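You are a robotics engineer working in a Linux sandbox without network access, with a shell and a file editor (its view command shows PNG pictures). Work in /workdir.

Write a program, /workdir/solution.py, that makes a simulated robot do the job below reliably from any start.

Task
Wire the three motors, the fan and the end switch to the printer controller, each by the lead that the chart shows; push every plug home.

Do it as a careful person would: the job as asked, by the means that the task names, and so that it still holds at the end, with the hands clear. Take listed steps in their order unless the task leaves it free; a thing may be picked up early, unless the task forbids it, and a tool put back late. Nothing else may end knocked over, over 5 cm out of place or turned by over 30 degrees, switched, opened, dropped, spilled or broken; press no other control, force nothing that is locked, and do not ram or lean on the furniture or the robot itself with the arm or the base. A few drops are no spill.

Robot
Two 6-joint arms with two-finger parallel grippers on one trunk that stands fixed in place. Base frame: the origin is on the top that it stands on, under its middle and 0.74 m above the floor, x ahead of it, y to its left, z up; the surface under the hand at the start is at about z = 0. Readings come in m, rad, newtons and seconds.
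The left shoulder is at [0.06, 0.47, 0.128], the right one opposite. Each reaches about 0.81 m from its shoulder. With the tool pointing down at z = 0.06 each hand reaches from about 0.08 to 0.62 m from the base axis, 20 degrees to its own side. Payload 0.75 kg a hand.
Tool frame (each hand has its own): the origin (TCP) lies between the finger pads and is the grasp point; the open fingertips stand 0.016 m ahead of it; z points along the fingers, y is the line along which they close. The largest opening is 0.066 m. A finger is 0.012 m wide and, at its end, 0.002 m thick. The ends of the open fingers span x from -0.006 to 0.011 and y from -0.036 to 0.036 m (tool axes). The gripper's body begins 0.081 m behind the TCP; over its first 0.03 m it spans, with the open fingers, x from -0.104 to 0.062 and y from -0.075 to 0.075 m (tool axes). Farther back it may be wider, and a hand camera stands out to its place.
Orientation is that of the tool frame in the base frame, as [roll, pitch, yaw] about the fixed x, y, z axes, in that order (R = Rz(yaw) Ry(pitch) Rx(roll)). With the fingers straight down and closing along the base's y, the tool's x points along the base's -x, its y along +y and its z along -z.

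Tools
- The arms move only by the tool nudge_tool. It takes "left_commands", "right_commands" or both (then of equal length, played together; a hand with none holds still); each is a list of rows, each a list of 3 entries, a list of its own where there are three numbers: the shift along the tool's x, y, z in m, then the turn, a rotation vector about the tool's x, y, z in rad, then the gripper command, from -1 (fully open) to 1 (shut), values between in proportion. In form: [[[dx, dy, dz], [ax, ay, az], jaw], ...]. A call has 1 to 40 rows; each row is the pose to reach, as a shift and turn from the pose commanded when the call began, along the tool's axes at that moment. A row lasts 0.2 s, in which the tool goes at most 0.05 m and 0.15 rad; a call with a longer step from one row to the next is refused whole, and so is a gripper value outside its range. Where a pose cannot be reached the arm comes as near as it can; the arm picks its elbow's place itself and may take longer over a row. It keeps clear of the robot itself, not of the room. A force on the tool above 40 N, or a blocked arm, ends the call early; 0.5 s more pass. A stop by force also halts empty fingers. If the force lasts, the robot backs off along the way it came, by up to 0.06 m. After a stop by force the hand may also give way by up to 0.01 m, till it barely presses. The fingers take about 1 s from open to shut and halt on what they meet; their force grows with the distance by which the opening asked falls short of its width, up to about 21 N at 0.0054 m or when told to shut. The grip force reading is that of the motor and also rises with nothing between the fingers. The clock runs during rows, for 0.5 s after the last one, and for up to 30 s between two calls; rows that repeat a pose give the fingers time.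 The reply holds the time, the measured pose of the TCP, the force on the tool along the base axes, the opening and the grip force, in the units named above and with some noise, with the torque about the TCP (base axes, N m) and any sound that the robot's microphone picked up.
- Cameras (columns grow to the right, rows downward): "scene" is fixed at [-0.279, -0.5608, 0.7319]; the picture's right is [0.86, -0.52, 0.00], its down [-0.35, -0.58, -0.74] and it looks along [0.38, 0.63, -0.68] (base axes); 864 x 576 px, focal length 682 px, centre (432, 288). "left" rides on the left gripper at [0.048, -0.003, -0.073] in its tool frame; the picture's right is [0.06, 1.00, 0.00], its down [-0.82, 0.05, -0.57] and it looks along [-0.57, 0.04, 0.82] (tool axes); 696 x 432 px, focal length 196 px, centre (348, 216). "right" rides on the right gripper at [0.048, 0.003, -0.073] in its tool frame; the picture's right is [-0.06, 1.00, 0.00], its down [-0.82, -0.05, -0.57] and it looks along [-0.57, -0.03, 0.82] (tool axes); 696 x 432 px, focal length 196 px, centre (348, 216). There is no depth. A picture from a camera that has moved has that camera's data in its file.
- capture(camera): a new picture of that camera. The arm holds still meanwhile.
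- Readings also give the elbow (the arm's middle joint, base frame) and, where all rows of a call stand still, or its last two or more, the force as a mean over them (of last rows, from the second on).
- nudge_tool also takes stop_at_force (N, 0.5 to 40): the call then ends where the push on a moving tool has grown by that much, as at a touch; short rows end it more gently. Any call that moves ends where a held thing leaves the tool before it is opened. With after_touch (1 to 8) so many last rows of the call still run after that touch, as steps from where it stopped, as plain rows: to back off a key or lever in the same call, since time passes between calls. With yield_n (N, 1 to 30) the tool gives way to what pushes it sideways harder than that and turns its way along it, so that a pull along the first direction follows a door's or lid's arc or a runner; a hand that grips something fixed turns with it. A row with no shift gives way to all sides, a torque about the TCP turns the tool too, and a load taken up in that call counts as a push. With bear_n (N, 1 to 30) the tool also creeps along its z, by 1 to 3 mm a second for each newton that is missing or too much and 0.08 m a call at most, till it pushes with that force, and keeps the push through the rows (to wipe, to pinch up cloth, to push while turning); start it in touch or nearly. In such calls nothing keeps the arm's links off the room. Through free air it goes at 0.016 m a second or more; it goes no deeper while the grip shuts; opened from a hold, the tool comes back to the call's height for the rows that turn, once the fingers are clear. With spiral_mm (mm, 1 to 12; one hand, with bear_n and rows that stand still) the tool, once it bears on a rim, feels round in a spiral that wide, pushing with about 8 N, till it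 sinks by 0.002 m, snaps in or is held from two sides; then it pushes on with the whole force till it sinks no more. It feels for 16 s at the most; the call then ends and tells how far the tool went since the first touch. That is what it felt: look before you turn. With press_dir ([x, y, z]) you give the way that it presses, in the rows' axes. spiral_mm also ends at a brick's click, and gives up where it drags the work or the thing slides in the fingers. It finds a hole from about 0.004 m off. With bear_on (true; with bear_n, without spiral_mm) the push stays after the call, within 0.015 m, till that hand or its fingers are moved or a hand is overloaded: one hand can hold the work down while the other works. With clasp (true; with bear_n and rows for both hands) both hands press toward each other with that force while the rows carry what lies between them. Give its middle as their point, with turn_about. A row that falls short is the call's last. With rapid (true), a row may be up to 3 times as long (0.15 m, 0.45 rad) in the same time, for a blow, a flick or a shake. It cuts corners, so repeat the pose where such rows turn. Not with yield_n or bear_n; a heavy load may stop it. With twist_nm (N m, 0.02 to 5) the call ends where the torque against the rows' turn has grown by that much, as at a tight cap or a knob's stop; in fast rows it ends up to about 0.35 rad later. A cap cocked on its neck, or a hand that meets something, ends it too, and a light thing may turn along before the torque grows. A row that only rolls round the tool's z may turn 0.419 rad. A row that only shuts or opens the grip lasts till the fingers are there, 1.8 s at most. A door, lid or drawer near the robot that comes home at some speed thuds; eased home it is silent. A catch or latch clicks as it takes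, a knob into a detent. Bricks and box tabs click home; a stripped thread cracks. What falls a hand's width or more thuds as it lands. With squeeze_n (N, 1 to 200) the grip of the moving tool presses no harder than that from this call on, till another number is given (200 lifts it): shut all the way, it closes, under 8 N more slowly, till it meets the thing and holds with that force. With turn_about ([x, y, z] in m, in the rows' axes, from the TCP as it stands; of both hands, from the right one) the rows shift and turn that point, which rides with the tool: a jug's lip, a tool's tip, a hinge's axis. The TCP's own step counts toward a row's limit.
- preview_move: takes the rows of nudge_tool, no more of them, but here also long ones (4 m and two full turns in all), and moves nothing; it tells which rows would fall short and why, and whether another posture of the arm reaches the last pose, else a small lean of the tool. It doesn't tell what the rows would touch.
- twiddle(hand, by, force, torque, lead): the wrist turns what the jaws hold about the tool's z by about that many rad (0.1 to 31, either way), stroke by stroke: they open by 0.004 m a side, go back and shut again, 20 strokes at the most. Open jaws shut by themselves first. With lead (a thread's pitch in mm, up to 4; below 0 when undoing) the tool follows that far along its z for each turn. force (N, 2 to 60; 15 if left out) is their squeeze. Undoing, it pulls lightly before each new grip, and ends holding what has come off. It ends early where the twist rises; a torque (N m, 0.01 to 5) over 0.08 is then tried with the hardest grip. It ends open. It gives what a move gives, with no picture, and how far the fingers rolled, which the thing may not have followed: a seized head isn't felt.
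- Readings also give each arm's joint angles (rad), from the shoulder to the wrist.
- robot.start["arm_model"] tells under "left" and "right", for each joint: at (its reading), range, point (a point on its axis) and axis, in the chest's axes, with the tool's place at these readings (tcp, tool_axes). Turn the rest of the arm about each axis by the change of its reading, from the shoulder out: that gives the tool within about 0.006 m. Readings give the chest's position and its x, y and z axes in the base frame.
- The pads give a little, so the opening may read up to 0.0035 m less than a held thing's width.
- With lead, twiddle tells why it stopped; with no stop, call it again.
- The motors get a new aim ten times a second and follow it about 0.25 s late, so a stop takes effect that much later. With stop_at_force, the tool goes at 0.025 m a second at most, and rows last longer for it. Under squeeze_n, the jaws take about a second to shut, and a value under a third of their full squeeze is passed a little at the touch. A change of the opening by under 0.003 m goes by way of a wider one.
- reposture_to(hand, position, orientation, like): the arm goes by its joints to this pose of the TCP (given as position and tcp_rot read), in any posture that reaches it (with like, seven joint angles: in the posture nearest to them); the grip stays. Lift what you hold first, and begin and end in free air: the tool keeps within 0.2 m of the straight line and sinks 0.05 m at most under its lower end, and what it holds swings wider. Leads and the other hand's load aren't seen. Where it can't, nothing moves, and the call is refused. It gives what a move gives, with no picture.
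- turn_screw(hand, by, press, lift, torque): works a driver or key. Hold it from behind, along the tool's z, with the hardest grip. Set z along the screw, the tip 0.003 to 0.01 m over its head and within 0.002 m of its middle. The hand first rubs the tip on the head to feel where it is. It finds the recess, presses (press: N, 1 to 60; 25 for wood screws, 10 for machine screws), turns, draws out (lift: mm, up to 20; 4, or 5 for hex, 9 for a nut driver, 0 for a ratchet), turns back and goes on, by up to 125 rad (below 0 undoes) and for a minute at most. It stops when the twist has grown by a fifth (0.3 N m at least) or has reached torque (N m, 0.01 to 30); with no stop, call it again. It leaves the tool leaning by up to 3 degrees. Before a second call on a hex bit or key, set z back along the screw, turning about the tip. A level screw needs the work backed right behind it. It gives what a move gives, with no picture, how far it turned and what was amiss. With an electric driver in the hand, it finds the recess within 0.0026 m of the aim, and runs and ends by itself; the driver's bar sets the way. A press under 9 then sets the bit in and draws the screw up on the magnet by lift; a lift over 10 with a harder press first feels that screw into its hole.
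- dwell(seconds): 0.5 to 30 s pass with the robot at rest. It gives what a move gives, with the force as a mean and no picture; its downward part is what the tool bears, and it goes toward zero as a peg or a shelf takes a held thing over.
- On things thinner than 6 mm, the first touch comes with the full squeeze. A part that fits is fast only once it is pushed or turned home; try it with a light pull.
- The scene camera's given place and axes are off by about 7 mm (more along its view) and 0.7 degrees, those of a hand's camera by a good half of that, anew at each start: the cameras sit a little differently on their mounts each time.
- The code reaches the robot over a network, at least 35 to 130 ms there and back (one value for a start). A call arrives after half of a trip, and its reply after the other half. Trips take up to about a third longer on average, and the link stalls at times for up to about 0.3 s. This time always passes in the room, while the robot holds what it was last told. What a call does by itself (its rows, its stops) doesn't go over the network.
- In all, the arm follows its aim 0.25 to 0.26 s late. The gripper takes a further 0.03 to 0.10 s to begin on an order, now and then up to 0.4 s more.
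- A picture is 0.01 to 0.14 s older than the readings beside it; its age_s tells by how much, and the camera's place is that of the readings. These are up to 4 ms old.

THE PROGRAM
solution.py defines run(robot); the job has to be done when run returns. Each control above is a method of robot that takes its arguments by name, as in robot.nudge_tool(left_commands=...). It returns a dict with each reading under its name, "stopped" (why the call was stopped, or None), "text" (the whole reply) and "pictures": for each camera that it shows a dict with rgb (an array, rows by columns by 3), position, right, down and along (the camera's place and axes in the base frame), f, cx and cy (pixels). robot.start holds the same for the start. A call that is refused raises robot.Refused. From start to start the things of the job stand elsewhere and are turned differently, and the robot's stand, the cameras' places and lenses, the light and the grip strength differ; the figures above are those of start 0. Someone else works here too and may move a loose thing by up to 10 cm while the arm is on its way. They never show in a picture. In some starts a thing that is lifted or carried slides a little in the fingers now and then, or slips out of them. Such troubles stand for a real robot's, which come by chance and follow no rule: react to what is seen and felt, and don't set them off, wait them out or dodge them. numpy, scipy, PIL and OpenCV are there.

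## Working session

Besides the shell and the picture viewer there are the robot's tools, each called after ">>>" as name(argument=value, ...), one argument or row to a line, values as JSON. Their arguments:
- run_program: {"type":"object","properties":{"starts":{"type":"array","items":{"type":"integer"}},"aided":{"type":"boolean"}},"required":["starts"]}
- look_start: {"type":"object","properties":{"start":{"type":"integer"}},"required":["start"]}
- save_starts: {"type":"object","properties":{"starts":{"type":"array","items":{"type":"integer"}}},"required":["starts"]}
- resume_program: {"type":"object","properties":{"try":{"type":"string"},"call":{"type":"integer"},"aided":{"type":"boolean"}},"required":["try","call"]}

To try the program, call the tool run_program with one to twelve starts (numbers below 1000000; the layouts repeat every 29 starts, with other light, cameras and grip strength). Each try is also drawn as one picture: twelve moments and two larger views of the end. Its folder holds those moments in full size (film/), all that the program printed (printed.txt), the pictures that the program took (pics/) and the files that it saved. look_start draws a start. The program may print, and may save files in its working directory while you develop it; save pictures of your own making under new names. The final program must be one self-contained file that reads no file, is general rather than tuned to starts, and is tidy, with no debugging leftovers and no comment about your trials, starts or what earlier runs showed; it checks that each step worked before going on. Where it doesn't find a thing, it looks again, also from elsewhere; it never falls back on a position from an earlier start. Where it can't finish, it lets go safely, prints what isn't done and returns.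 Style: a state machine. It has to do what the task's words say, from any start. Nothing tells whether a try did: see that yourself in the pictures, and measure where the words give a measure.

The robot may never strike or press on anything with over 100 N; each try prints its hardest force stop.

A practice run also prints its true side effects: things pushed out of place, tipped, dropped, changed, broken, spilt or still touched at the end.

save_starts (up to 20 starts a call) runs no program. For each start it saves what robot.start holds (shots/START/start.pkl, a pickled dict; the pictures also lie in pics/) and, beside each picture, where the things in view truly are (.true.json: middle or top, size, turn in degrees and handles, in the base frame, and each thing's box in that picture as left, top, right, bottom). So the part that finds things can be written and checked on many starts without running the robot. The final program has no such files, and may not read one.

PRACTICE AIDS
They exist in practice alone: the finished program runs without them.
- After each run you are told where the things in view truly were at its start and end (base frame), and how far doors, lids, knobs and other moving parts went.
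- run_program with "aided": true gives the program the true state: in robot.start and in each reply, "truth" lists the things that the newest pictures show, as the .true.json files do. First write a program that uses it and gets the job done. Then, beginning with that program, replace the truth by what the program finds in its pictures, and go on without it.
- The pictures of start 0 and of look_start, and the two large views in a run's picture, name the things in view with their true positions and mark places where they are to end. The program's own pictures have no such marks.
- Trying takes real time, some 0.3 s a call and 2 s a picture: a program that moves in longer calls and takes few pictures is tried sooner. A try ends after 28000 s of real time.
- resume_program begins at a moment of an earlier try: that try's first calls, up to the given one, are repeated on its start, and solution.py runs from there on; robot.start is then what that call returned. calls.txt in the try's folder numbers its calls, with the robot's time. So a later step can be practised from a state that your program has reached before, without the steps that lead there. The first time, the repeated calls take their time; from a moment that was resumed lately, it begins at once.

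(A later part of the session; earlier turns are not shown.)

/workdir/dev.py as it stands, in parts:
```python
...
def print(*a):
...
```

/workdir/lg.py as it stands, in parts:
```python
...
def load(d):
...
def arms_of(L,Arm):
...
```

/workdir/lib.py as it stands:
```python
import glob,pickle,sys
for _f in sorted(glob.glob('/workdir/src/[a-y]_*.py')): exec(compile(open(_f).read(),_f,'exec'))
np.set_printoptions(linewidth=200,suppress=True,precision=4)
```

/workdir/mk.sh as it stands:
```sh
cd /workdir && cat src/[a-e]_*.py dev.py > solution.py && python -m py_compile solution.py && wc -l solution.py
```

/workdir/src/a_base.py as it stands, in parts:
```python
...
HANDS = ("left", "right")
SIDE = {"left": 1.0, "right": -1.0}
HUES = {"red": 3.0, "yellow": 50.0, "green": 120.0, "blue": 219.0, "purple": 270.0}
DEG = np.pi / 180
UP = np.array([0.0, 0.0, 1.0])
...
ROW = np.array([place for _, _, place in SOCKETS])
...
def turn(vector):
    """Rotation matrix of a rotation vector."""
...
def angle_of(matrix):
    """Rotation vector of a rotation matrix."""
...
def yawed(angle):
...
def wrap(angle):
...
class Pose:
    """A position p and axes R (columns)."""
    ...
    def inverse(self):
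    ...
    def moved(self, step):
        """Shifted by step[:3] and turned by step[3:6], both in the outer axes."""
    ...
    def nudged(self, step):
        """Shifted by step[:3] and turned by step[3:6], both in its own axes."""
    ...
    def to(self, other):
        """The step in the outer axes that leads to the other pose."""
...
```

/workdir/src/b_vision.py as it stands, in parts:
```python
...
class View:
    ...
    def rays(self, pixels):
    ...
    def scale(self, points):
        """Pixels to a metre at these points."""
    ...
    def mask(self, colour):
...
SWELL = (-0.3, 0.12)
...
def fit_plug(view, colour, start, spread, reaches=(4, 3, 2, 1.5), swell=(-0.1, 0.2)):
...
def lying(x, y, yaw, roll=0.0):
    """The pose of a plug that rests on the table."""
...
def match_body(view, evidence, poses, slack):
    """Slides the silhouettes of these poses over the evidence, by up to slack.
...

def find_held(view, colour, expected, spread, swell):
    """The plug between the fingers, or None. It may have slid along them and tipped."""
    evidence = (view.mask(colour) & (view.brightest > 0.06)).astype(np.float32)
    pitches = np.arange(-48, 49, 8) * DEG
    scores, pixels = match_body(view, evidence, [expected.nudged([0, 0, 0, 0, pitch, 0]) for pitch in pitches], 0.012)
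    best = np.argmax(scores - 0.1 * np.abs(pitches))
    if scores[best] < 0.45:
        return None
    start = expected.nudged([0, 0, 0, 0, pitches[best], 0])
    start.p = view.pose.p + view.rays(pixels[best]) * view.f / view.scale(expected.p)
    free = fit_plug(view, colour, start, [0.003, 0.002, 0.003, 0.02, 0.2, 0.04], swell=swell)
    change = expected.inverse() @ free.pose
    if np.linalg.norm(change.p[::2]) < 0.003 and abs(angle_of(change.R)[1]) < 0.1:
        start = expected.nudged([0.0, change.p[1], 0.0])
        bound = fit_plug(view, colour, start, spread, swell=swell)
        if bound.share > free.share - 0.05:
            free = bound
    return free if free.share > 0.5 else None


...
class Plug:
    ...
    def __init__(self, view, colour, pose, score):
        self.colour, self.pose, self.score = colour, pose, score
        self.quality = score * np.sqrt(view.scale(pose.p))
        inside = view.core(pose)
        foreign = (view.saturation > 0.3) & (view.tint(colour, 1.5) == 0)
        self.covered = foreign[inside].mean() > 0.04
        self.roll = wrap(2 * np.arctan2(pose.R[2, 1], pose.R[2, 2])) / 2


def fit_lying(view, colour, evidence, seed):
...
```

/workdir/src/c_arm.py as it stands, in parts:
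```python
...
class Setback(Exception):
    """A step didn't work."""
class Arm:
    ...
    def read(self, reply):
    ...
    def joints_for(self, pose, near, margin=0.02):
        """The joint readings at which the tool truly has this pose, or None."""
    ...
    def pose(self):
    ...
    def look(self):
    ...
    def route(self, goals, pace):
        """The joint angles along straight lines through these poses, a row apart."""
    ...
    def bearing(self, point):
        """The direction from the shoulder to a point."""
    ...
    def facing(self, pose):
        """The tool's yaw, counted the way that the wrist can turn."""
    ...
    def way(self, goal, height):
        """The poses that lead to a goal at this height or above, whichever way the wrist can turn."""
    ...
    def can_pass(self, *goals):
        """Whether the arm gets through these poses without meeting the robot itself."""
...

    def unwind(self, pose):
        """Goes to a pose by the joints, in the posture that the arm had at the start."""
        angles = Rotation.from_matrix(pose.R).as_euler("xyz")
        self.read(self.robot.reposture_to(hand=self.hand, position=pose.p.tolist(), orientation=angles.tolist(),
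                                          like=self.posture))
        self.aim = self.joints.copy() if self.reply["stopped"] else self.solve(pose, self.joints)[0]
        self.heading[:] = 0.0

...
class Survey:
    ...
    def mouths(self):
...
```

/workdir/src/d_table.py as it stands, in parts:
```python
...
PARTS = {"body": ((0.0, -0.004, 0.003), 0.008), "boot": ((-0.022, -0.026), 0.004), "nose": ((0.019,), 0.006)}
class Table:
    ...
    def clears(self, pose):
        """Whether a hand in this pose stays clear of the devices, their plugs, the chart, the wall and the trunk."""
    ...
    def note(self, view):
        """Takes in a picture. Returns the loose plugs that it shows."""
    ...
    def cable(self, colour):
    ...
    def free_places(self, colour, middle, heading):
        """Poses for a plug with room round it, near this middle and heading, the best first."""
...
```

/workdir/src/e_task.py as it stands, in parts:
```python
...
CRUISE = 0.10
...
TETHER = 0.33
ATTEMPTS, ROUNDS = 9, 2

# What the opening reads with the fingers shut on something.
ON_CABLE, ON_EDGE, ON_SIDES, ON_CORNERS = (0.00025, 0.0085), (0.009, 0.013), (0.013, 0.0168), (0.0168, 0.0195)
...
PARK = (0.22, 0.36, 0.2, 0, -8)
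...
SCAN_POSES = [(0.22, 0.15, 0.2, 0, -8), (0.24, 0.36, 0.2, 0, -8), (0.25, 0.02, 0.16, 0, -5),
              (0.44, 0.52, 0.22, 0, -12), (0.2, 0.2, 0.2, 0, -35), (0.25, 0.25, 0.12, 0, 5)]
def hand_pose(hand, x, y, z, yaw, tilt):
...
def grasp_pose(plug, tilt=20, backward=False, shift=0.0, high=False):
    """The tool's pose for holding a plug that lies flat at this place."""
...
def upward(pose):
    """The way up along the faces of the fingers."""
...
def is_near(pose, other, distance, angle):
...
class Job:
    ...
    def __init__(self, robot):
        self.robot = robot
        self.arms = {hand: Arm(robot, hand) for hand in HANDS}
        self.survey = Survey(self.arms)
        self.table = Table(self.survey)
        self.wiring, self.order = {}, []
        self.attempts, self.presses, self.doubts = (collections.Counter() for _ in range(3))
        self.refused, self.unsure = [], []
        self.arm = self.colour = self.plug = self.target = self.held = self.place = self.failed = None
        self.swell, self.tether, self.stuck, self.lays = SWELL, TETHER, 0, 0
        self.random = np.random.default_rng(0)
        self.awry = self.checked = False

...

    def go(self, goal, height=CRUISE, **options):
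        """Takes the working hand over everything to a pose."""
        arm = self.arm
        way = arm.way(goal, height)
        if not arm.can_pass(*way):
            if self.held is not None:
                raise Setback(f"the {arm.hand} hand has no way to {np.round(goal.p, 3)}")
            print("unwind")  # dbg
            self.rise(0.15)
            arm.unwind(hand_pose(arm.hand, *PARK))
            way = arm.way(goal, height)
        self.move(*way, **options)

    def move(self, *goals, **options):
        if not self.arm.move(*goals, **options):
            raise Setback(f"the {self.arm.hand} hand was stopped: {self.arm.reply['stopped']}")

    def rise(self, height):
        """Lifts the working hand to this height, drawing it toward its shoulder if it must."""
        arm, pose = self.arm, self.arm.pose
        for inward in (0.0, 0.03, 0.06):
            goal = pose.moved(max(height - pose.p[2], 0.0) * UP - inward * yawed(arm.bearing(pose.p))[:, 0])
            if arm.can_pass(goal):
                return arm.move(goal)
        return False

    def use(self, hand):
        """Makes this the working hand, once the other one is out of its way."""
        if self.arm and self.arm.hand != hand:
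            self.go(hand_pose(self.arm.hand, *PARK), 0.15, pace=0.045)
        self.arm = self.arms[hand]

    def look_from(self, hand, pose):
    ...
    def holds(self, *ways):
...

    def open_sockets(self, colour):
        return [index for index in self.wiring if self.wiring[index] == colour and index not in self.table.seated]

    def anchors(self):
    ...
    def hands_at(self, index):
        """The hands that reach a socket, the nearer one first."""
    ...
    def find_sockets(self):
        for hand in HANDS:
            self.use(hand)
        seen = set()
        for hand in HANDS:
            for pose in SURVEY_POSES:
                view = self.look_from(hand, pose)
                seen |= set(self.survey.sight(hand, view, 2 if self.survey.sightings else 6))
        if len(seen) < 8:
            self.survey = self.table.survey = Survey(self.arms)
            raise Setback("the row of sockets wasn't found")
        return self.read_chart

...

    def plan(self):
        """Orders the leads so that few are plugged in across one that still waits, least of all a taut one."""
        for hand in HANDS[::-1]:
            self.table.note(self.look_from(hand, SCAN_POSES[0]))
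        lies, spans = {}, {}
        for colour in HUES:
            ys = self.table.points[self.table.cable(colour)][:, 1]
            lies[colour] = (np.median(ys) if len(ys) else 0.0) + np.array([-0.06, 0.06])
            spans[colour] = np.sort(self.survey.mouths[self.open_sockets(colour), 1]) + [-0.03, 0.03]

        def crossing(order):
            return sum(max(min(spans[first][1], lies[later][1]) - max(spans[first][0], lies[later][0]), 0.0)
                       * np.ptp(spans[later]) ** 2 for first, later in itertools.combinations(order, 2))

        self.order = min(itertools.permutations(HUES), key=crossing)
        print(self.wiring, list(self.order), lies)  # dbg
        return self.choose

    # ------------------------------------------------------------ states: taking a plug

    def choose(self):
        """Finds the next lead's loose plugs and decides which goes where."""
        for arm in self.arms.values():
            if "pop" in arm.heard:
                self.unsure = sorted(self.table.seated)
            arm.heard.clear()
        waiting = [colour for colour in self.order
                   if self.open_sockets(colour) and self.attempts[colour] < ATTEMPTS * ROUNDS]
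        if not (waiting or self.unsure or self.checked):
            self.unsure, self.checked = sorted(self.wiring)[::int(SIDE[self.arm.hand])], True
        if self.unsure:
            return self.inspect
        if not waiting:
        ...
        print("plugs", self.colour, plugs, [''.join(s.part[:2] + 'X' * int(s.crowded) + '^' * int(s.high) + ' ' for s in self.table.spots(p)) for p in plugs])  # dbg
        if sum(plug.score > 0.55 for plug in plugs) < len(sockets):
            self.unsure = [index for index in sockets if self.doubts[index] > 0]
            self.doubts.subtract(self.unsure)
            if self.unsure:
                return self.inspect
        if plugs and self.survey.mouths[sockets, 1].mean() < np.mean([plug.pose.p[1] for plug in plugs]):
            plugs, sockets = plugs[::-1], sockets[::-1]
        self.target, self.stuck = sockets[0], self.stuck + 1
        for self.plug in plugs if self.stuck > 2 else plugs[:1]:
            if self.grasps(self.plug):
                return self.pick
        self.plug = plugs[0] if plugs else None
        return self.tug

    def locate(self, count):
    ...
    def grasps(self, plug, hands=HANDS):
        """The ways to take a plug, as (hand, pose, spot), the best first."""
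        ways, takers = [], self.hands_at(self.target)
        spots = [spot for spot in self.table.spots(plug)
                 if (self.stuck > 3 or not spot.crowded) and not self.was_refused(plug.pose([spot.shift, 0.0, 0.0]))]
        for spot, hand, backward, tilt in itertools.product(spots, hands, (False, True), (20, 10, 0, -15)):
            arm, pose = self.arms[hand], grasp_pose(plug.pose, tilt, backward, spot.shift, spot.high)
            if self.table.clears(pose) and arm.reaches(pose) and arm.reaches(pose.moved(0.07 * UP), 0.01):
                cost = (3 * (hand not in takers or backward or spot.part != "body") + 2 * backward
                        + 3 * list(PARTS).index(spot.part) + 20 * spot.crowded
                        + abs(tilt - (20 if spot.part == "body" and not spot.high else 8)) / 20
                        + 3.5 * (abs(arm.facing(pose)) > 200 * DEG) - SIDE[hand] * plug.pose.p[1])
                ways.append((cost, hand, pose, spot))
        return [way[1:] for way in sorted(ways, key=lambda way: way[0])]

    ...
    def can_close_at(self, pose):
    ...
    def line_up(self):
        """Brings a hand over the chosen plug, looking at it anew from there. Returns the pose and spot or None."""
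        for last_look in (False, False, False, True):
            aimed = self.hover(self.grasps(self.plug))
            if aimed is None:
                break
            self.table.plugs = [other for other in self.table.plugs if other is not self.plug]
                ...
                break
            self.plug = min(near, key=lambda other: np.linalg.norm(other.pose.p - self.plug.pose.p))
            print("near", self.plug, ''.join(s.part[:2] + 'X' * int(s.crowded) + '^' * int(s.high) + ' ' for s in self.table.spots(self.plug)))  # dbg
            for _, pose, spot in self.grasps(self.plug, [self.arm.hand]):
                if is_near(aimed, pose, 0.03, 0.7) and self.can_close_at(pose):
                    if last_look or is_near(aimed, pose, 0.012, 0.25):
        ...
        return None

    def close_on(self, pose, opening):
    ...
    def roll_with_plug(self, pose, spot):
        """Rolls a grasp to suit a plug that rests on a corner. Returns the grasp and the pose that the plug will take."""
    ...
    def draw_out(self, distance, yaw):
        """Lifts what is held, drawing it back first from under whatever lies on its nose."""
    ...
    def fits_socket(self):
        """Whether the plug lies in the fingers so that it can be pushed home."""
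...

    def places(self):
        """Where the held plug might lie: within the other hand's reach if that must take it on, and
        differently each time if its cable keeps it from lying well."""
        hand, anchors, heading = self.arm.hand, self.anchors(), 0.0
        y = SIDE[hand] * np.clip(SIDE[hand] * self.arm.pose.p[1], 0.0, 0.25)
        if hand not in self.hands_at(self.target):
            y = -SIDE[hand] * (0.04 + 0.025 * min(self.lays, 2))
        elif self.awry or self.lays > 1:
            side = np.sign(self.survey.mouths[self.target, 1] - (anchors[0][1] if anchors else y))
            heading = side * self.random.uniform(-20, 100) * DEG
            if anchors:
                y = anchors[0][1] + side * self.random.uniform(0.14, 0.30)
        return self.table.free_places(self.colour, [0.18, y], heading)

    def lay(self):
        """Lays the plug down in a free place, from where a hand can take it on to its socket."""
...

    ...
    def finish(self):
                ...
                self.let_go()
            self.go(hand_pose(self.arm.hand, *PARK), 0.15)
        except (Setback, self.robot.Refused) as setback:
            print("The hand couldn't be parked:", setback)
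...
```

```bash
cd /workdir && cat > meet.py <<'E'
from lib import *
from lg import *
flat=lying(0,0,0)
def rel(**k): return flat.inverse() @ grasp_pose(flat, **k)
L=load('015_start6'); A=arms_of(L,Arm)
def place(a,pose):
    b=a.bearing(pose.p); s=SIDE[a.hand]
    j=a.joints_for(pose,np.array([-s*b,0.3,1.2,0.0,1.6,s*(a.facing(pose)-b)]))
    if j is not None: a.joints=j
    return j is not None
def chk(a,way):
    try:
        r=np.array(a.route(way,0.02)); return '%.2f'%(np.abs(r[:,4]).min())
    except Setback: return 'FAIL'
for x,z,pitch,tilt,lean in [(0.16,0.11,0,20,45),(0.16,0.08,0,20,45),(0.16,0.09,-10,20,48),(0.14,0.09,-10,25,48),(0.19,0.1,-15,20,48),(0.16,0.1,-15,20,50),(0.16,0.09,0,28,52)]:
  out=[]
  for y in (-0.12,-0.05,0,0.05,0.12):
    g,t=A['left'],A['right']
    fr=Pose([x,y,z],turn([0,pitch*DEG,0])@turn([-lean*DEG,0,0])); plug=fr.nudged([0,0,0,np.pi/2,0,0])
    res=[]
    for yaw in (-70,0,70):
      if not place(g,grasp_pose(lying(0.17,max(y,0.0),yaw*DEG),-15,shift=0.019).moved(0.05*UP)): continue
      give=fr@rel(tilt=-15,shift=0.019)
      res.append(chk(g,g.way(give,0.09)+[give.nudged([0,0,-0.06])]))
    place(t,hand_pose('right',*PARK))
    tk=plug@rel(tilt=tilt,shift=-0.003)
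    out.append('y%.2f g %s t %s'%(y,min(res) if 'FAIL' not in res else res,chk(t,t.way(plug.nudged([0,0,.045])@rel(tilt=tilt),0.0)+[tk,tk.nudged([0,0,-.06])])))
  print(x,z,pitch,tilt,lean,' | '.join(out))
E
OMP_NUM_THREADS=1 python meet.py
```

```text
0.16 0.11 0 20 45 y-0.12 g 0.66 t 0.28 | y-0.05 g 0.61 t 0.31 | y0.00 g 0.59 t 0.33 | y0.05 g 0.58 t 0.37 | y0.12 g 0.61 t 0.45
0.16 0.08 0 20 45 y-0.12 g 0.61 t FAIL | y-0.05 g 0.56 t 0.28 | y0.00 g 0.53 t 0.30 | y0.05 g 0.53 t 0.33 | y0.12 g 0.55 t 0.40
0.16 0.09 -10 20 48 y-0.12 g 0.51 t 0.47 | y-0.05 g 0.45 t 0.47 | y0.00 g 0.44 t 0.47 | y0.05 g 0.43 t 0.49 | y0.12 g 0.47 t 0.54
0.14 0.09 -10 25 48 y-0.12 g 0.48 t FAIL | y-0.05 g 0.43 t 0.56 | y0.00 g 0.41 t 0.56 | y0.05 g 0.40 t 0.57 | y0.12 g 0.44 t 0.60
0.19 0.1 -15 20 48 y-0.12 g 0.54 t 0.47 | y-0.05 g 0.48 t 0.48 | y0.00 g 0.46 t 0.49 | y0.05 g 0.46 t 0.51 | y0.12 g 0.49 t 0.55
0.16 0.1 -15 20 50 y-0.12 g 0.46 t 0.58 | y-0.05 g 0.40 t 0.57 | y0.00 g 0.38 t 0.57 | y0.05 g 0.39 t 0.58 | y0.12 g 0.42 t 0.63
0.16 0.09 0 28 52 y-0.12 g 0.50 t 0.53 | y-0.05 g 0.46 t 0.54 | y0.00 g 0.45 t 0.56 | y0.05 g 0.44 t 0.60 | y0.12 g 0.48 t 0.68
```

```bash
cd /workdir && python - <<'E'
import re
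def sub(f,a,b):
    s=open(f).read(); assert s.count(a)==1,(f,a,s.count(a)); open(f,'w').write(s.replace(a,b))
A,B,C,D,T='src/a_base.py','src/b_vision.py','src/c_arm.py','src/d_table.py','src/e_task.py'
sub(A,'''SIDE = {"left": 1.0, "right": -1.0}
''','''SIDE = {"left": 1.0, "right": -1.0}
OTHER = {"left": "right", "right": "left"}
''')
sub(B,'''def find_held(view, colour, expected, spread, swell):
    """The plug between the fingers, or None. It may have slid along them and tipped."""
    evidence = (view.mask(colour) & (view.brightest > 0.06)).astype(np.float32)
    pitches = np.arange(-48, 49, 8) * DEG
    scores, pixels = match_body(view, evidence, [expected.nudged([0, 0, 0, 0, pitch, 0]) for pitch in pitches], 0.012)
    best = np.argmax(scores - 0.1 * np.abs(pitches))
    if scores[best] < 0.45:
        return None
    start = expected.nudged([0, 0, 0, 0, pitches[best], 0])
    start.p = view.pose.p + view.rays(pixels[best]) * view.f / view.scale(expected.p)
    free = fit_plug(view, colour, start, [0.003, 0.002, 0.003, 0.02, 0.2, 0.04], swell=swell)
    change = expected.inverse() @ free.pose
    if np.linalg.norm(change.p[::2]) < 0.003 and abs(angle_of(change.R)[1]) < 0.1:
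        start = expected.nudged([0.0, change.p[1], 0.0])
        bound = fit_plug(view, colour, start, spread, swell=swell)
        if bound.share > free.share - 0.05:
            free = bound
    return free if free.share > 0.5 else None
''','''def find_pinched(view, colour, expected, axis, swell):
    """A plug that is pinched along this axis of its own, or None. It may have slid and swung in the fingers."""
    evidence = (view.mask(colour) & (view.brightest > 0.06)).astype(np.float32)
    angles = np.arange(-48, 49, 8) * DEG
    poses = [expected.nudged(angle * np.eye(6)[3 + axis]) for angle in angles]
    scores, pixels = match_body(view, evidence, poses, 0.012)
    best = np.argmax(scores - 0.1 * np.abs(angles))
    if scores[best] < 0.45:
        return None
    poses[best].p = view.pose.p + view.rays(pixels[best]) * view.f / view.scale(expected.p)
    spread = np.array([0.003, 0.003, 0.003, 0.02, 0.04, 0.04])
    spread[[axis, 3 + axis]] = 0.002, 0.2
    return fit_plug(view, colour, poses[best], spread, swell=swell)


def find_held(view, colour, expected, spread, swell):
    """The plug between the camera's own fingers, or None. If it hasn't slipped, it is within spread of expected."""
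    fit = find_pinched(view, colour, expected, 1, swell)
    if fit is None:
        return None
    change = expected.inverse() @ fit.pose
    if np.linalg.norm(change.p[::2]) < 0.003 and abs(angle_of(change.R)[1]) < 0.1:
        bound = fit_plug(view, colour, expected.nudged([0.0, change.p[1], 0.0]), spread, swell=swell)
        if bound.share > fit.share - 0.05:
            fit = bound
    return fit if fit.share > 0.5 else None
''')
sub(B,'''        self.roll = wrap(2 * np.arctan2(pose.R[2, 1], pose.R[2, 2])) / 2
''','''        self.roll = wrap(2 * np.arctan2(pose.R[2, 1], pose.R[2, 2])) / 2
        self.on_edge = abs(self.roll) > 50 * DEG
''')
sub(T,'''ATTEMPTS, ROUNDS = 9, 2
''','''ATTEMPTS, ROUNDS = 10, 3

# Headings in degrees and distances from the lead's other end at which to try a plug that won't lie well.
LAYS = [(10, 0.28), (75, 0.22), (-60, 0.18), (105, 0.3), (-30, 0.14), (45, 0.17), (-85, 0.26)]
''')
sub(T,'''        self.swell, self.tether, self.stuck, self.lays = SWELL, TETHER, 0, 0
        self.random = np.random.default_rng(0)
''','''        self.tether, self.stuck, self.lays = TETHER, 0, 0
        self.swells, self.trials = dict.fromkeys(HANDS, SWELL), itertools.cycle(LAYS)
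''')
sub(T,'''    def go(self, goal, height=CRUISE, **options):
        """Takes the working hand over everything to a pose."""
        arm = self.arm
        way = arm.way(goal, height)
        if not arm.can_pass(*way):
            if self.held is not None:
                raise Setback(f"the {arm.hand} hand has no way to {np.round(goal.p, 3)}")
            print("unwind")  # dbg
            self.rise(0.15)
            arm.unwind(hand_pose(arm.hand, *PARK))
            way = arm.way(goal, height)
        self.move(*way, **options)

    def move(self, *goals, **options):
        if not self.arm.move(*goals, **options):
            raise Setback(f"the {self.arm.hand} hand was stopped: {self.arm.reply['stopped']}")

    def rise(self, height):
        """Lifts the working hand to this height, drawing it toward its shoulder if it must."""
        arm, pose = self.arm, self.arm.pose
        for inward in (0.0, 0.03, 0.06):
            goal = pose.moved(max(height - pose.p[2], 0.0) * UP - inward * yawed(arm.bearing(pose.p))[:, 0])
            if arm.can_pass(goal):
                return arm.move(goal)
        return False

    def use(self, hand):
        """Makes this the working hand, once the other one is out of its way."""
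        if self.arm and self.arm.hand != hand:
            self.go(hand_pose(self.arm.hand, *PARK), 0.15, pace=0.045)
        self.arm = self.arms[hand]
''','''    def go(self, goal, height=CRUISE, arm=None, **options):
        """Takes a hand, the working one unless another is named, over everything to a pose."""
        arm = arm or self.arm
        way = arm.way(goal, height)
        if not arm.can_pass(*way):
            if arm is self.arm and self.held is not None:
                raise Setback(f"the {arm.hand} hand has no way to {np.round(goal.p, 3)}")
            print("unwind")  # dbg
            arm.rise(0.15)
            arm.unwind(hand_pose(arm.hand, *PARK))
            way = arm.way(goal, height)
        self.move(*way, arm=arm, **options)

    def move(self, *goals, arm=None, **options):
        arm = arm or self.arm
        if not arm.move(*goals, **options):
            raise Setback(f"the {arm.hand} hand was stopped: {arm.reply['stopped'] or 'out of reach'}")

    def park(self, arm):
        self.go(hand_pose(arm.hand, *PARK), 0.15, arm, pace=0.045)

    def use(self, hand):
        """Makes this the working hand, once the other one is out of its way."""
        other = self.arms[OTHER[hand]]
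        if not is_near(other.pose, hand_pose(other.hand, *PARK), 0.05, 0.3):
            self.park(other)
        self.arm = self.arms[hand]
''')
sub(C,'''    def unwind(self, pose):
''','''    def rise(self, height):
        """Lifts the hand to this height, drawing it toward the shoulder if it must."""
        pose = self.pose
        for inward in (0.0, 0.03, 0.06):
            goal = pose.moved(max(height - pose.p[2], 0.0) * UP - inward * yawed(self.bearing(pose.p))[:, 0])
            if self.can_pass(goal):
                return self.move(goal)
        return False

    def unwind(self, pose):
''')
s=open(T).read(); s=s.replace('self.rise(','self.arm.rise('); open(T,'w').write(s)
sub(T,'''        self.arm = self.colour = self.plug = self.target = self.held = self.place = self.failed = None
''','''        self.arm = self.arms["left"]
        self.colour = self.plug = self.target = self.held = self.place = self.failed = None
''')
sub(T,'''        for hand in HANDS:
            self.use(hand)
        seen = set()
''','''        seen = set()
''')
sub(T,'''            self.go(hand_pose(self.arm.hand, *PARK), 0.15)
''','''            for arm in self.arms.values():
                self.park(arm)
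''')
sub(T,'''        """Orders the leads so that few are plugged in across one that still waits, least of all a taut one."""''',
'''        """Orders the leads so that few are plugged in across one that still waits, least of all if it has far to go."""''')
sub(T,'''        def crossing(order):
            return sum(max(min(spans[first][1], lies[later][1]) - max(spans[first][0], lies[later][0]), 0.0)
                       * np.ptp(spans[later]) ** 2 for first, later in itertools.combinations(order, 2))

        self.order = min(itertools.permutations(HUES), key=crossing)
''','''        def harm(first, later):
            overlap = min(spans[first][1], lies[later][1]) - max(spans[first][0], lies[later][0])
            return max(overlap, 0.0) * np.abs(spans[later] - lies[later].mean()).max() ** 2

        self.order = min(itertools.permutations(HUES),
                         key=lambda order: sum(itertools.starmap(harm, itertools.combinations(order, 2))))
''')
sub(T,'''        self.target, self.stuck = sockets[0], self.stuck + 1
        for self.plug in plugs if self.stuck > 2 else plugs[:1]:
            if self.grasps(self.plug):
                return self.pick
        self.plug = plugs[0] if plugs else None
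        return self.tug
''','''        pairs = list(zip(plugs, sockets))[::-1 if self.lays // 4 % 2 else 1]
        self.stuck += 1
        for self.plug, self.target in pairs if self.stuck > 2 else pairs[:1]:
            if self.grasps(self.plug):
                return self.pick
        self.plug, self.target = pairs[0] if pairs else (None, sockets[0])
        return self.tug
''')
sub(T,'''        ways, takers = [], self.hands_at(self.target)
        spots =''','''        ways, takers = [], self.hands_at(self.target)
        part, pickers = ("nose", [OTHER[hand] for hand in takers]) if plug.on_edge else ("body", takers)
        spots =''')
sub(T,'''                cost = (3 * (hand not in takers or backward or spot.part != "body") + 2 * backward
                        + 3 * list(PARTS).index(spot.part) + 20 * spot.crowded
                        + abs(tilt - (20 if spot.part == "body" and not spot.high else 8)) / 20
''','''                direct = hand in pickers and spot.part == part and not backward
                cost = ((not direct) * (3 + 3 * list(PARTS).index(spot.part)) + 2 * backward + 20 * spot.crowded
                        + abs(tilt - (-15 if spot.part == "nose" and direct else
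                                      20 if spot.part == "body" and not spot.high else 8)) / 20
''')
sub(T,'''            self.plug = min(near, key=lambda other: np.linalg.norm(other.pose.p - self.plug.pose.p))
''','''            before, self.plug = self.plug, min(near, key=lambda other: np.linalg.norm(other.pose.p - self.plug.pose.p))
''')
sub(T,'''            for _, pose, spot in self.grasps(self.plug, [self.arm.hand]):
                if is_near''','''            hands = [self.arm.hand] if look > 1 or self.plug.on_edge == before.on_edge else HANDS
            for hand, pose, spot in self.grasps(self.plug, hands):
                if hand != self.arm.hand or look < 2 and spot.part != part:
                    break
                if is_near''')
E
sed -n '/def line_up/,/def tug/p' src/e_task.py
```

```text
    def line_up(self):
        """Brings a hand over the chosen plug, looking at it anew from there. Returns the pose and spot or None."""
        for last_look in (False, False, False, True):
            aimed = self.hover(self.grasps(self.plug))
            if aimed is None:
                break
            self.table.plugs = [other for other in self.table.plugs if other is not self.plug]
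            near = [other for other in self.table.note(self.arm.look())
                    if other.colour == self.colour and np.linalg.norm(other.pose.p - self.plug.pose.p) < 0.04]
            if not near:
                print("nothing near")  # dbg
                self.table.forget()
                break
            before, self.plug = self.plug, min(near, key=lambda other: np.linalg.norm(other.pose.p - self.plug.pose.p))
            print("near", self.plug, ''.join(s.part[:2] + 'X' * int(s.crowded) + '^' * int(s.high) + ' ' for s in self.table.spots(self.plug)))  # dbg
            hands = [self.arm.hand] if look > 1 or self.plug.on_edge == before.on_edge else HANDS
            for hand, pose, spot in self.grasps(self.plug, hands):
                if hand != self.arm.hand or look < 2 and spot.part != part:
                    break
                if is_near(aimed, pose, 0.03, 0.7) and self.can_close_at(pose):
                    if last_look or is_near(aimed, pose, 0.012, 0.25):
                        return pose, spot
                    break
        self.refused += [self.plug.pose([spot.shift, 0.0, 0.0]) for spot in self.table.spots(self.plug)]
        return None

    def close_on(self, pose, opening):
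        for height in (0.016, 0.004, 0.0):
            self.move(pose.moved(height * upward(pose)), pace=0.015, opening=opening, free=height > 0,
                      stop_at_force=14 if height < 0.01 else 25)
        print("at", self.arm.pose.to(pose)[:3] * 1e3, self.arm.force)  # dbg
        self.arm.grip(0.0, 2)
        print("width", self.arm.width, self.arm.force)  # dbg

    def roll_with_plug(self, pose, spot):
        """Rolls a grasp to suit a plug that rests on a corner. Returns the grasp and the pose that the plug will take."""
        plug = self.plug
        flat = lying(*plug.pose.p[:2], plug.pose.yaw)
        if spot.part == "body" and 13 * DEG < abs(plug.roll) < 58 * DEG:
            roll = np.clip(plug.roll, -40 * DEG, 40 * DEG)
            rolled = lying(*flat.p[:2], flat.yaw, roll)
            lift = max(0.006 * abs(roll) - 0.0035 * spot.high, 0.0)
            grasp = rolled.nudged([0.0, 0.0, lift]) @ flat.inverse() @ pose
            if self.table.clears(grasp) and self.can_close_at(grasp):
                print("rolled", roll / DEG)  # dbg
                return grasp, rolled
        flat.p[2] = max(flat.p[2], plug.pose.p[2])
        return pose, flat

    def pick(self):
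        """Takes the chosen plug and lifts it."""
        grasp = self.line_up()
        if grasp is None:
            return self.choose
        arm, spot = self.arm, grasp[1]
        pose, expected = self.roll_with_plug(*grasp)
        print("spot", spot.part, "CROWDED" * int(spot.crowded), "facing %.0f" % (arm.facing(pose) / DEG))  # dbg
        self.refused.append(expected([spot.shift, 0.0, 0.0]))
        self.close_on(pose, spot.opening - 0.004 * abs(pose.R[2, 1]))
        if not (self.holds(ON_EDGE, ON_SIDES) or self.holds(ON_CORNERS) and not spot.high
                or self.holds(ON_CABLE) and spot.part != "body"):
            raise Setback("the fingers didn't close on the plug alone")
        self.refused.pop()
        self.held, self.tether, fit = arm.pose.inverse() @ expected, TETHER, None
        self.awry = spot.part == "body" and not self.holds(ON_SIDES)
        if spot.part == "body" and not self.awry and self.held.R[0, 0] < 0:
            view = arm.look()
            fit = find_held(view, self.colour, expected, [0.003, 0.002, 0.0007, 0.02, 0.06, 0.1], SWELL)
            self.awry = fit is None
        if fit:
            self.held, self.swell = view.tool.inverse() @ fit.pose, (fit.swell, 0.03)
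            print("held", self.held.p * 1e3, angle_of(fit.pose.R) / DEG, fit.share, fit.swell)  # dbg
        self.draw_out({"body": 0.012, "boot": 0.035, "nose": 0.0}[spot.part], expected.yaw)
        return self.carry if fit and arm.hand in self.hands_at(self.target) and self.fits_socket() else self.lay

    def draw_out(self, distance, yaw):
        """Lifts what is held, drawing it back first from under whatever lies on its nose."""
        pose, back = self.arm.pose, -distance * yawed(yaw)[:, 0]
        if not (self.table.clears(pose.moved(back))
                and self.arm.can_pass(pose.moved(back + 0.004 * UP), pose.moved(back + 0.05 * UP))):
            back = np.zeros(3)
        self.move(pose.moved(0.004 * UP), pose.moved(back + 0.005 * UP), pose.moved(back + 0.05 * UP), pace=0.012)
        self.stuck = 0

    def fits_socket(self):
        """Whether the plug lies in the fingers so that it can be pushed home."""
        tool = self.held.inverse()
        tip, lean = tool([0.0, 0.0, 0.016]), np.arctan2(tool.R[0, 2], -tool.R[2, 2])
        print("tip", tip * 1e3, lean / DEG)  # dbg
        return -0.011 < tip[0] < 0.0055 and -0.009 < tip[2] < 0.002 and -6 * DEG < lean < 40 * DEG

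    def tug(self):
```

```bash
cd /workdir && python - <<'E'
def sub(f,a,b):
    s=open(f).read(); assert s.count(a)==1,(f,a,s.count(a)); open(f,'w').write(s.replace(a,b))
def between(f,a,b,new):
    s=open(f).read(); i=s.index(a); j=s.index(b,i); open(f,'w').write(s[:i]+new+s[j:])
T='src/e_task.py'
sub(T,"        for last_look in (False, False, False, True):\n","        for looks_left in (3, 2, 1, 0):\n")
between(T,"            hands = [self.arm.hand] if look > 1","        self.refused += [self.plug",'''            if looks_left > 1 and self.plug.on_edge != before.on_edge:
                continue
            for _, pose, spot in self.grasps(self.plug, [self.arm.hand]):
                if is_near(aimed, pose, 0.03, 0.7) and self.can_close_at(pose):
                    if not looks_left or is_near(aimed, pose, 0.012, 0.25):
                        return pose, spot
                    break
''')
sub(T,'''            self.move(pose.moved(height * upward(pose)), pace=0.015, opening=opening, free=height > 0,
                      stop_at_force=14 if height < 0.01 else 25)
''','''            self.move(pose.moved(height * upward(pose)), pace=0.015, opening=opening, free=height > 0, stop_at_force=30)
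''')
between(T,"    def roll_with_plug","    def draw_out",'''    def roll_with_plug(self, pose, spot):
        """Rolls a grasp to suit a plug that rests on a corner. Returns the grasp and the pose that the plug takes."""
        plug = self.plug
        flat, rolls = lying(*plug.pose.p[:2], plug.pose.yaw), []
        if spot.part == "body" and 13 * DEG < abs(plug.roll) < 58 * DEG:
            rolls = np.sign(plug.roll) * np.minimum(abs(plug.roll) - np.array([0, 10]) * DEG, 40 * DEG)
        backward = pose.R[:, 0] @ flat.R[:, 0] > 0
        for roll, tilt in itertools.product(rolls, (15, 0)):
            rolled = lying(*flat.p[:2], flat.yaw, roll)
            lift = max(0.006 * abs(roll), 0.0035 * spot.high)
            grasp = rolled.nudged([0.0, 0.0, lift]) @ flat.inverse() @ grasp_pose(flat, tilt, backward, spot.shift)
            if self.table.clears(grasp) and self.can_close_at(grasp):
                print("rolled", roll / DEG, tilt)  # dbg
                return grasp, rolled
        flat.p[2] = max(flat.p[2], plug.pose.p[2])
        return pose, flat

    def pick(self):
        """Takes the chosen plug and lifts it."""
        grasp = self.line_up()
        if grasp is None:
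            return self.choose
        arm, spot, takers = self.arm, grasp[1], self.hands_at(self.target)
        pose, expected = self.roll_with_plug(*grasp)
        print("spot", spot.part, "CROWDED" * int(spot.crowded), "facing %.0f" % (arm.facing(pose) / DEG), arm.hand)  # dbg
        self.refused.append(expected([spot.shift, 0.0, 0.0]))
        self.close_on(pose, spot.opening - 0.004 * abs(pose.R[2, 1]))
        if not (self.holds(ON_EDGE, ON_SIDES) or self.holds(ON_CORNERS) and not spot.high
                or self.holds(ON_CABLE) and spot.part != "body"):
            raise Setback("the fingers didn't close on the plug alone")
        self.refused.pop()
        self.held, self.tether = arm.pose.inverse() @ expected, TETHER
        forward, on_body = self.held.R[0, 0] < 0, spot.part == "body"
        ready = forward and on_body and self.holds(ON_SIDES) and self.see_taken()
        self.awry = on_body and not (ready if forward else self.holds(ON_SIDES))
        self.draw_out({"body": 0.012, "boot": 0.035, "nose": 0.0}[spot.part], expected.yaw)
        if ready and arm.hand in takers and self.fits_socket():
            return self.carry
        if forward and spot.part == "nose" and self.plug.on_edge and OTHER[arm.hand] in takers:
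            return self.hand_over
        return self.lay

    def see_held(self, spread, swell):
        """Measures how the plug lies in the fingers. Returns the picture and the fit, which is None if it isn't there."""
        view = self.arm.look()
        fit = find_held(view, self.colour, view.tool @ self.held, spread, swell)
        if fit:
            self.held = view.tool.inverse() @ fit.pose
            print("held", self.held.p * 1e3, angle_of(fit.pose.R) / DEG, fit.share, fit.swell)  # dbg
        return view, fit

    def see_taken(self):
        """Measures a plug that still rests on the table; its known height there also gauges the camera's blur."""
        fit = self.see_held([0.003, 0.002, 0.0007, 0.02, 0.06, 0.1], SWELL)[1]
        if fit:
            self.swells[self.arm.hand] = (fit.swell, 0.03)
        return fit is not None

''')
sub(T,'''            view = arm.look()
            spread = [0.0006, 0.0005, 0.0006, 0.01, 0.03, 0.02]
            fit = find_held(view, self.colour, view.tool @ self.held, spread, self.swell)
            if fit is None or not self.holds(ON_SIDES):
                raise Setback("the plug has slipped")
            self.held = view.tool.inverse() @ fit.pose
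            print("held", self.held.p * 1e3, angle_of(fit.pose.R) / DEG, fit.share, fit.swell)  # dbg
''','''            view, fit = self.see_held([0.0006, 0.0005, 0.0006, 0.01, 0.03, 0.02], self.swells[arm.hand])
            if fit is None or not self.holds(ON_SIDES):
                raise Setback("the plug has slipped")
''')
sub(T,'''    def tug(self):
''','''    def hand_over(self):
        """Holds out a plug that was taken on its edge, so that the other hand can take it by its sides."""
        giver, taker = self.arm, self.arms[OTHER[self.arm.hand]]
        side, idle = SIDE[giver.hand], taker
        meeting = Pose([0.17, np.clip(giver.pose.p[1], -0.08, 0.08), 0.1], turn([0.0, -12 * DEG, 0.0]))
        self.go(meeting.nudged([0.0, 0.0, 0.0, -side * 48 * DEG, 0.0, 0.0]) @ self.held.inverse(), 0.09)
        if not self.holds(ON_CABLE, ON_EDGE):
            raise Setback("the plug has slipped")
        plug = (giver.pose @ self.held).nudged([0.0, 0.0, 0.0, side * 90 * DEG, 0.0, 0.0])
        grip = lying(0.0, 0.0, 0.0).inverse() @ grasp_pose(lying(0.0, 0.0, 0.0), shift=-0.003)
        try:
            self.go(plug.nudged([0.0, 0.0, 0.06]) @ grip, 0.0, taker, opening=0.027)
            for height in (0.045, 0.024):
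                self.move(plug.nudged([0.0, 0.0, height]) @ grip, arm=taker)
                fit = find_pinched(taker.look(), self.colour, plug, 2, self.swells[taker.hand])
                print("offered", fit and (plug.to(fit.pose) * np.repeat([1e3, 1 / DEG], 3), fit.share))  # dbg
                if fit is None or fit.share < 0.4:
                    raise Setback("the plug isn't seen in the other hand")
                plug = fit.pose
            for height in (0.016, 0.004, 0.0):
                self.move(plug.nudged([0.0, 0.0, height]) @ grip, arm=taker, pace=0.015, stop_at_force=30)
            taker.grip(0.0, 2)
            print("width", taker.width, taker.force, giver.force)  # dbg
            if not ON_SIDES[0] < taker.width <= ON_SIDES[1]:
                raise Setback("the other hand didn't get the plug by its sides")
            self.arm, self.held, idle = taker, taker.pose.inverse() @ plug, giver
        finally:
            idle.grip(0.026)
            self.move(idle.pose.nudged([0.0, 0.0, -0.05]), arm=idle, pace=0.015)
            self.park(idle)
        fit = self.see_held([0.002, 0.002, 0.002, 0.02, 0.1, 0.05], self.swells[taker.hand])[1]
        return self.carry if fit and self.holds(ON_SIDES) and self.fits_socket() else self.lay

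    def tug(self):
''')
between(T,"    def places(self):","    def lay(self):",'''    def places(self):
        """Where the held plug might lie: within the other hand's reach if that must take it on or help to
        turn it, and differently each time if its cable keeps it from lying well."""
        hand, anchors, heading = self.arm.hand, self.anchors(), 0.0
        y = SIDE[hand] * np.clip(SIDE[hand] * self.arm.pose.p[1], 0.0, 0.25)
        if hand not in self.hands_at(self.target) or self.awry and self.holds(ON_EDGE) and self.lays % 3 < 2:
            y = -SIDE[hand] * (0.04 + 0.025 * min(self.lays, 2))
        elif self.awry or self.lays > 1:
            goal, (heading, distance) = self.survey.mouths[self.target, 1], next(self.trials)
            side = np.sign(goal - self.survey.mouths[self.sockets(self.colour), 1].mean())
            y = anchors[0][1] + side * distance if anchors else goal + side * (distance - 0.25)
            heading *= side * DEG
        return self.table.free_places(self.colour, [0.18, y], heading)

''')
sub(T,'''    def open_sockets(self, colour):
        return [index for index in self.wiring if self.wiring[index] == colour and index not in self.table.seated]
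''','''    def sockets(self, colour):
        return [index for index in self.wiring if self.wiring[index] == colour]

    def open_sockets(self, colour):
        return [index for index in self.sockets(colour) if index not in self.table.seated]
''')
E
grep -n "self.swell\b\|self.random\|self.rise" src/*.py; sed -n '/def recover/,/def lower/p' src/e_task.py; sh mk.sh; OMP_NUM_THREADS=1 python - <<'E'
import json,glob,numpy as np,itertools
from lib import *
for s in range(20):
    P={}
    for f in glob.glob(f'shots/{s}/pics/*.true.json'):
        T=json.load(open(f)); T=T if isinstance(T,list) else T.get('things',T)
        for x in T:
            c=x.get('centre') or x.get('middle')
            if c is not None: P[x['name']]=c
    out=[]
    for y0 in (-0.06,0,0.06):
        W={'red':[0,2],'blue':[1,4],'green':[3,7],'yellow':[6,8],'purple':[5,9]}
        lies={c:P[c+' lead'][1]+np.array([-.06,.06]) for c in W}; spans={c:np.sort(ROW[W[c]]+y0)+[-.03,.03] for c in W}
        def harm(first, later):
            overlap = min(spans[first][1], lies[later][1]) - max(spans[first][0], lies[later][0])
            return max(overlap, 0.0) * np.abs(spans[later] - lies[later].mean()).max() ** 2
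        out.append(''.join(c[0] for c in min(itertools.permutations(HUES),key=lambda order: sum(itertools.starmap(harm, itertools.combinations(order, 2))))))
    print(s,out,end=' | ')
E
```

```text
    def recover(self):
        """Puts down what is held and lifts the hand clear."""
        arm = self.arm
        if self.held is not None and arm.width > ON_CABLE[0]:
            depth, *aside = self.nose_in(self.survey.socket(self.target))
            if depth > 0.002 and np.hypot(*aside) < 0.005:
                return self.release
            if self.failed not in (self.lay, self.recover):
                arm.move(arm.pose.moved([-0.02 * (self.failed == self.insert), 0.0, 0.0]))
                self.awry = not self.holds(ON_SIDES, ON_CABLE)
                return self.lay
            if self.failed == self.lay:
                self.lower()
        self.let_go()
        self.arm.rise(CRUISE)
        if not self.survey.sightings:
            return self.find_sockets
        return self.choose if self.order else self.plan if self.wiring else self.read_chart

    def lower(self):
1650 solution.py
0 ['ypgrb', 'rypgb', 'rpygb'] | 1 ['ygprb', 'gpryb', 'rypgb'] | 2 ['rpygb', 'rpygb', 'rypgb'] | 3 ['rypgb', 'rpygb', 'rpygb'] | 4 ['prygb', 'rypgb', 'rypgb'] | 5 ['rypgb', 'rypgb', 'rypgb'] | 6 ['rypgb', 'rypgb', 'rpygb'] | 7 ['ygprb', 'ypgrb', 'rypgb'] | 8 ['rypgb', 'rypgb', 'rpygb'] | 9 ['ypgrb', 'rypgb', 'rypgb'] | 10 ['ypgrb', 'rypgb', 'rpygb'] | 11 ['rypgb', 'rypgb', 'rpygb'] | 12 ['rypgb', 'rypgb', 'rypgb'] | 13 ['rypgb', 'rypgb', 'rpygb'] | 14 ['rypgb', 'rpygb', 'rpygb'] | 15 ['ypgrb', 'ypgrb', 'rpygb'] | 16 ['rypgb', 'rpygb', 'gbrpy'] | 17 ['rypgb', 'rypgb', 'rypgb'] | 18 ['ypgrb', 'rypgb', 'rpygb'] | 19 ['pgbry', 'rypgb', 'rypgb'] | 
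```

```bash
cd /workdir && python - <<'E'
def sub(f,a,b):
    s=open(f).read(); assert s.count(a)==1,(f,a,s.count(a)); open(f,'w').write(s.replace(a,b))
def between(f,a,b,new):
    s=open(f).read(); i=s.index(a); j=s.index(b,i); open(f,'w').write(s[:i]+new+s[j:])
T='src/e_task.py'
between(T,"    def plan(self):","        print(self.wiring",'''    def plan(self):
        """Orders the leads so that few are plugged in across one that still waits, least of all across one
        that has far to go and must pass from hand to hand."""
        for hand in HANDS[::-1]:
            self.table.note(self.look_from(hand, SCAN_POSES[0]))
        lies, spans = {}, {}
        for colour in HUES:
            ys = self.table.points[self.table.cable(colour)][:, 1]
            lies[colour] = np.median(ys) if len(ys) else 0.0
            spans[colour] = np.sort(self.survey.mouths[self.sockets(colour), 1])

        def harm(first, later):
            lie, goal = lies[later], spans[later][np.argmax(np.abs(spans[later] - lies[later]))]
            overlap = min(spans[first][1] - lie + 0.03, 0.06) - max(spans[first][0] - lie - 0.03, -0.06)
            return max(overlap, 0.0) * abs(goal - lie) * (3 if lie * np.sign(goal) < -0.03 else 1)

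        self.order = min(itertools.permutations(HUES),
                         key=lambda order: sum(itertools.starmap(harm, itertools.combinations(order, 2))))
''')
E
sh mk.sh; OMP_NUM_THREADS=1 python - <<'E'
import json,glob,numpy as np,itertools
from lib import *
for s in range(20):
    P={}
    for f in glob.glob(f'shots/{s}/pics/*.true.json'):
        T=json.load(open(f)); T=T if isinstance(T,list) else T.get('things',T)
        for x in T:
            c=x.get('centre') or x.get('middle')
            if c is not None: P[x['name']]=c
    out=[]
    for y0 in (P['wiring chart'][1]+0.04,):
        W={'red':[0,2],'blue':[1,4],'green':[3,7],'yellow':[6,8],'purple':[5,9]}
        lies={c:P[c+' lead'][1] for c in W}; spans={c:np.sort(ROW[W[c]]+y0) for c in W}
        def harm(first, later):
            lie, goal = lies[later], spans[later][np.argmax(np.abs(spans[later] - lies[later]))]
            overlap = min(spans[first][1] - lie + 0.03, 0.06) - max(spans[first][0] - lie - 0.03, -0.06)
            return max(overlap, 0.0) * abs(goal - lie) * (3 if lie * np.sign(goal) < -0.03 else 1)
        out.append(''.join(c[0] for c in min(itertools.permutations(HUES),key=lambda order: sum(itertools.starmap(harm, itertools.combinations(order, 2))))))
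    print(s,round(y0,2),out[0],end=' | ')
E
grep -h "== choose\|== pick" runs/015_start6/notes.txt | sed -n 17,24p; sed -n 345,352p runs/015_start6/calls.txt | cut -c1-100;  sed -n 1,3p runs/015_start6/calls.txt | cut -c1-100
```

```text
1652 solution.py
0 0.01 rypgb | 1 0.14 rypgb | 2 -0.02 gbrpy | 3 -0.06 rypgb | [317 416s] == pick ['green'] 7 left
[346 450s] == choose ['green'] 7 right
[349 452s] == pick ['green'] 7 right
[368 479s] == choose ['green'] 7 right
[376 495s] == pick ['green'] 7 left
[398 522s] == choose ['green'] 7 left
[401 524s] == pick ['green'] 7 left
[422 555s] == choose ['green'] 7 right
345 450.4 s nudge_tool
346 450.5 s preview_move
347 452.5 s nudge_tool
348 452.6 s capture
349 457.6 s preview_move
350 460.0 s nudge_tool
351 460.1 s capture
352 462.7 s preview_move
1 0.2 s preview_move
2 3.2 s nudge_tool
3 3.3 s preview_moveTraceback (most recent call last):
  File "<stdin>", line 11, in <module>
KeyError: 'wiring chart'
```

```bash
cd /workdir && cat > plan_t.py <<'E'
import json,glob,numpy as np,itertools,sys
from lib import *
K=float(sys.argv[1])
for s in range(20):
    P={}
    for f in glob.glob(f'shots/{s}/pics/*.true.json'):
        T=json.load(open(f)); T=T if isinstance(T,list) else T.get('things',T)
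        for x in T:
            c=x.get('centre') or x.get('middle')
            if c is not None: P.setdefault(x['name'],[]).append(c)
    out=[]
    for y0 in (-0.06,-0.02,0.02,0.06):
        W={'red':[0,2],'blue':[1,4],'green':[3,7],'yellow':[6,8],'purple':[5,9]}
        lies={c:(P[c+' lead'][0][1]+np.mean(P[c+' plug'],0)[1])/2 for c in W}; spans={c:np.sort(ROW[W[c]]+y0) for c in W}
        def harm(first, later):
            lie, goal = lies[later], spans[later][np.argmax(np.abs(spans[later] - lies[later]))]
            ov=lambda a,b: max(min(spans[first][1]+.03,max(a,b))-max(spans[first][0]-.03,min(a,b)),0)
            relay=lie * np.sign(goal) < -0.03
            return (ov(lie-.06,lie+.06)+K*relay*ov(lie,0)) * abs(goal - lie) * (3 if relay else 1)
        out.append(''.join(c[0] for c in min(itertools.permutations(HUES),key=lambda order: sum(itertools.starmap(harm, itertools.combinations(order, 2))))))
    print(s,*out,end=' | ')
print()
E
OMP_NUM_THREADS=1 python plan_t.py 0; OMP_NUM_THREADS=1 python plan_t.py 0.5;  for d in runs/015_* runs/013_*; do python - $d <<'E'
import sys,pickle
L=pickle.load(open(sys.argv[1]+'/log.pkl','rb'))
for l in L[::-1]:
    ys=[x['centre'][1] for x in l[2].get('truth') or [] if x['name']=='blue plug' and x['centre'][2]>0.025]
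    if len(ys)==2: print(sys.argv[1][5:],round(min(ys),3),end='; '); break
E
done
```

```text
0 rypgb rypgb rypgb rypgb | 1 prygb gpryb rypgb rypgb | 2 rpygb gbrpy rpygb rypgb | 3 rypgb rypgb rpygb rpygb | 4 pgryb rypgb rypgb rypgb | 5 rypgb rypgb rypgb gbryp | 6 rypgb rypgb rypgb gbryp | 7 ypgrb ypgrb rypgb rypgb | 8 rypgb rypgb rypgb rpygb | 9 ypgrb ypgbr gbryp gbrpy | 10 ypgrb rypgb rypgb rpygb | 11 rypgb rypgb rypgb rpygb | 12 rypgb rypgb rypgb rpgyb | 13 rypgb rypgb rypgb rypgb | 14 rypgb rypgb rpygb rpygb | 15 ypgrb ypgrb pgbry gbrpy | 16 rypgb rypgb rpygb gbrpy | 17 rypgb rypgb rypgb gbryp | 18 ypgrb rypgb rypgb rypgb | 19 rypgb gbryp rypgb gbryp | 
0 ypgbr gbryp rypgb rypgb | 1 pgbry pgbry rypgb rypgb | 2 gbrpy gbrpy rpygb rgybp | 3 rypgb gbryp rpygb rpygb | 4 pgbry rypgb rypgb rpgyb | 5 gbryp gbryp grypb gbryp | 6 rypgb rypgb rypgb rpgyb | 7 ypgbr ypgbr rypgb rypgb | 8 gbryp gbryp rypgb rpgyb | 9 ypgbr ypgbr gbryp gbrpy | 10 ypgbr gbryp rypgb rpgyb | 11 rypgb rypgb rypgb rpgyb | 12 rypgb rypgb rypgb rgypb | 13 rypgb rypgb rypgb rpgyb | 14 gbryp gbryp rpygb rpgyb | 15 ypgbr ypgbr pgbry gbrpy | 16 gbryp gbryp rpygb rpgyb | 17 rypgb rypgb rypgb rypgb | 18 ypgbr pgbry rypgb rypgb | 19 gbryp rypgb rypgb rypgb | 
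015_start12 0.0; 015_start19 0.0; 015_start2 0.0; 015_start4 0.05; 015_start6 0.0; 015_start7 0.0; 015_start8 0.0; 015_start9 0.0; 013_start1 0.05; 013_start2 0.0; 013_start3 0.0; 013_start4 0.05; 
```

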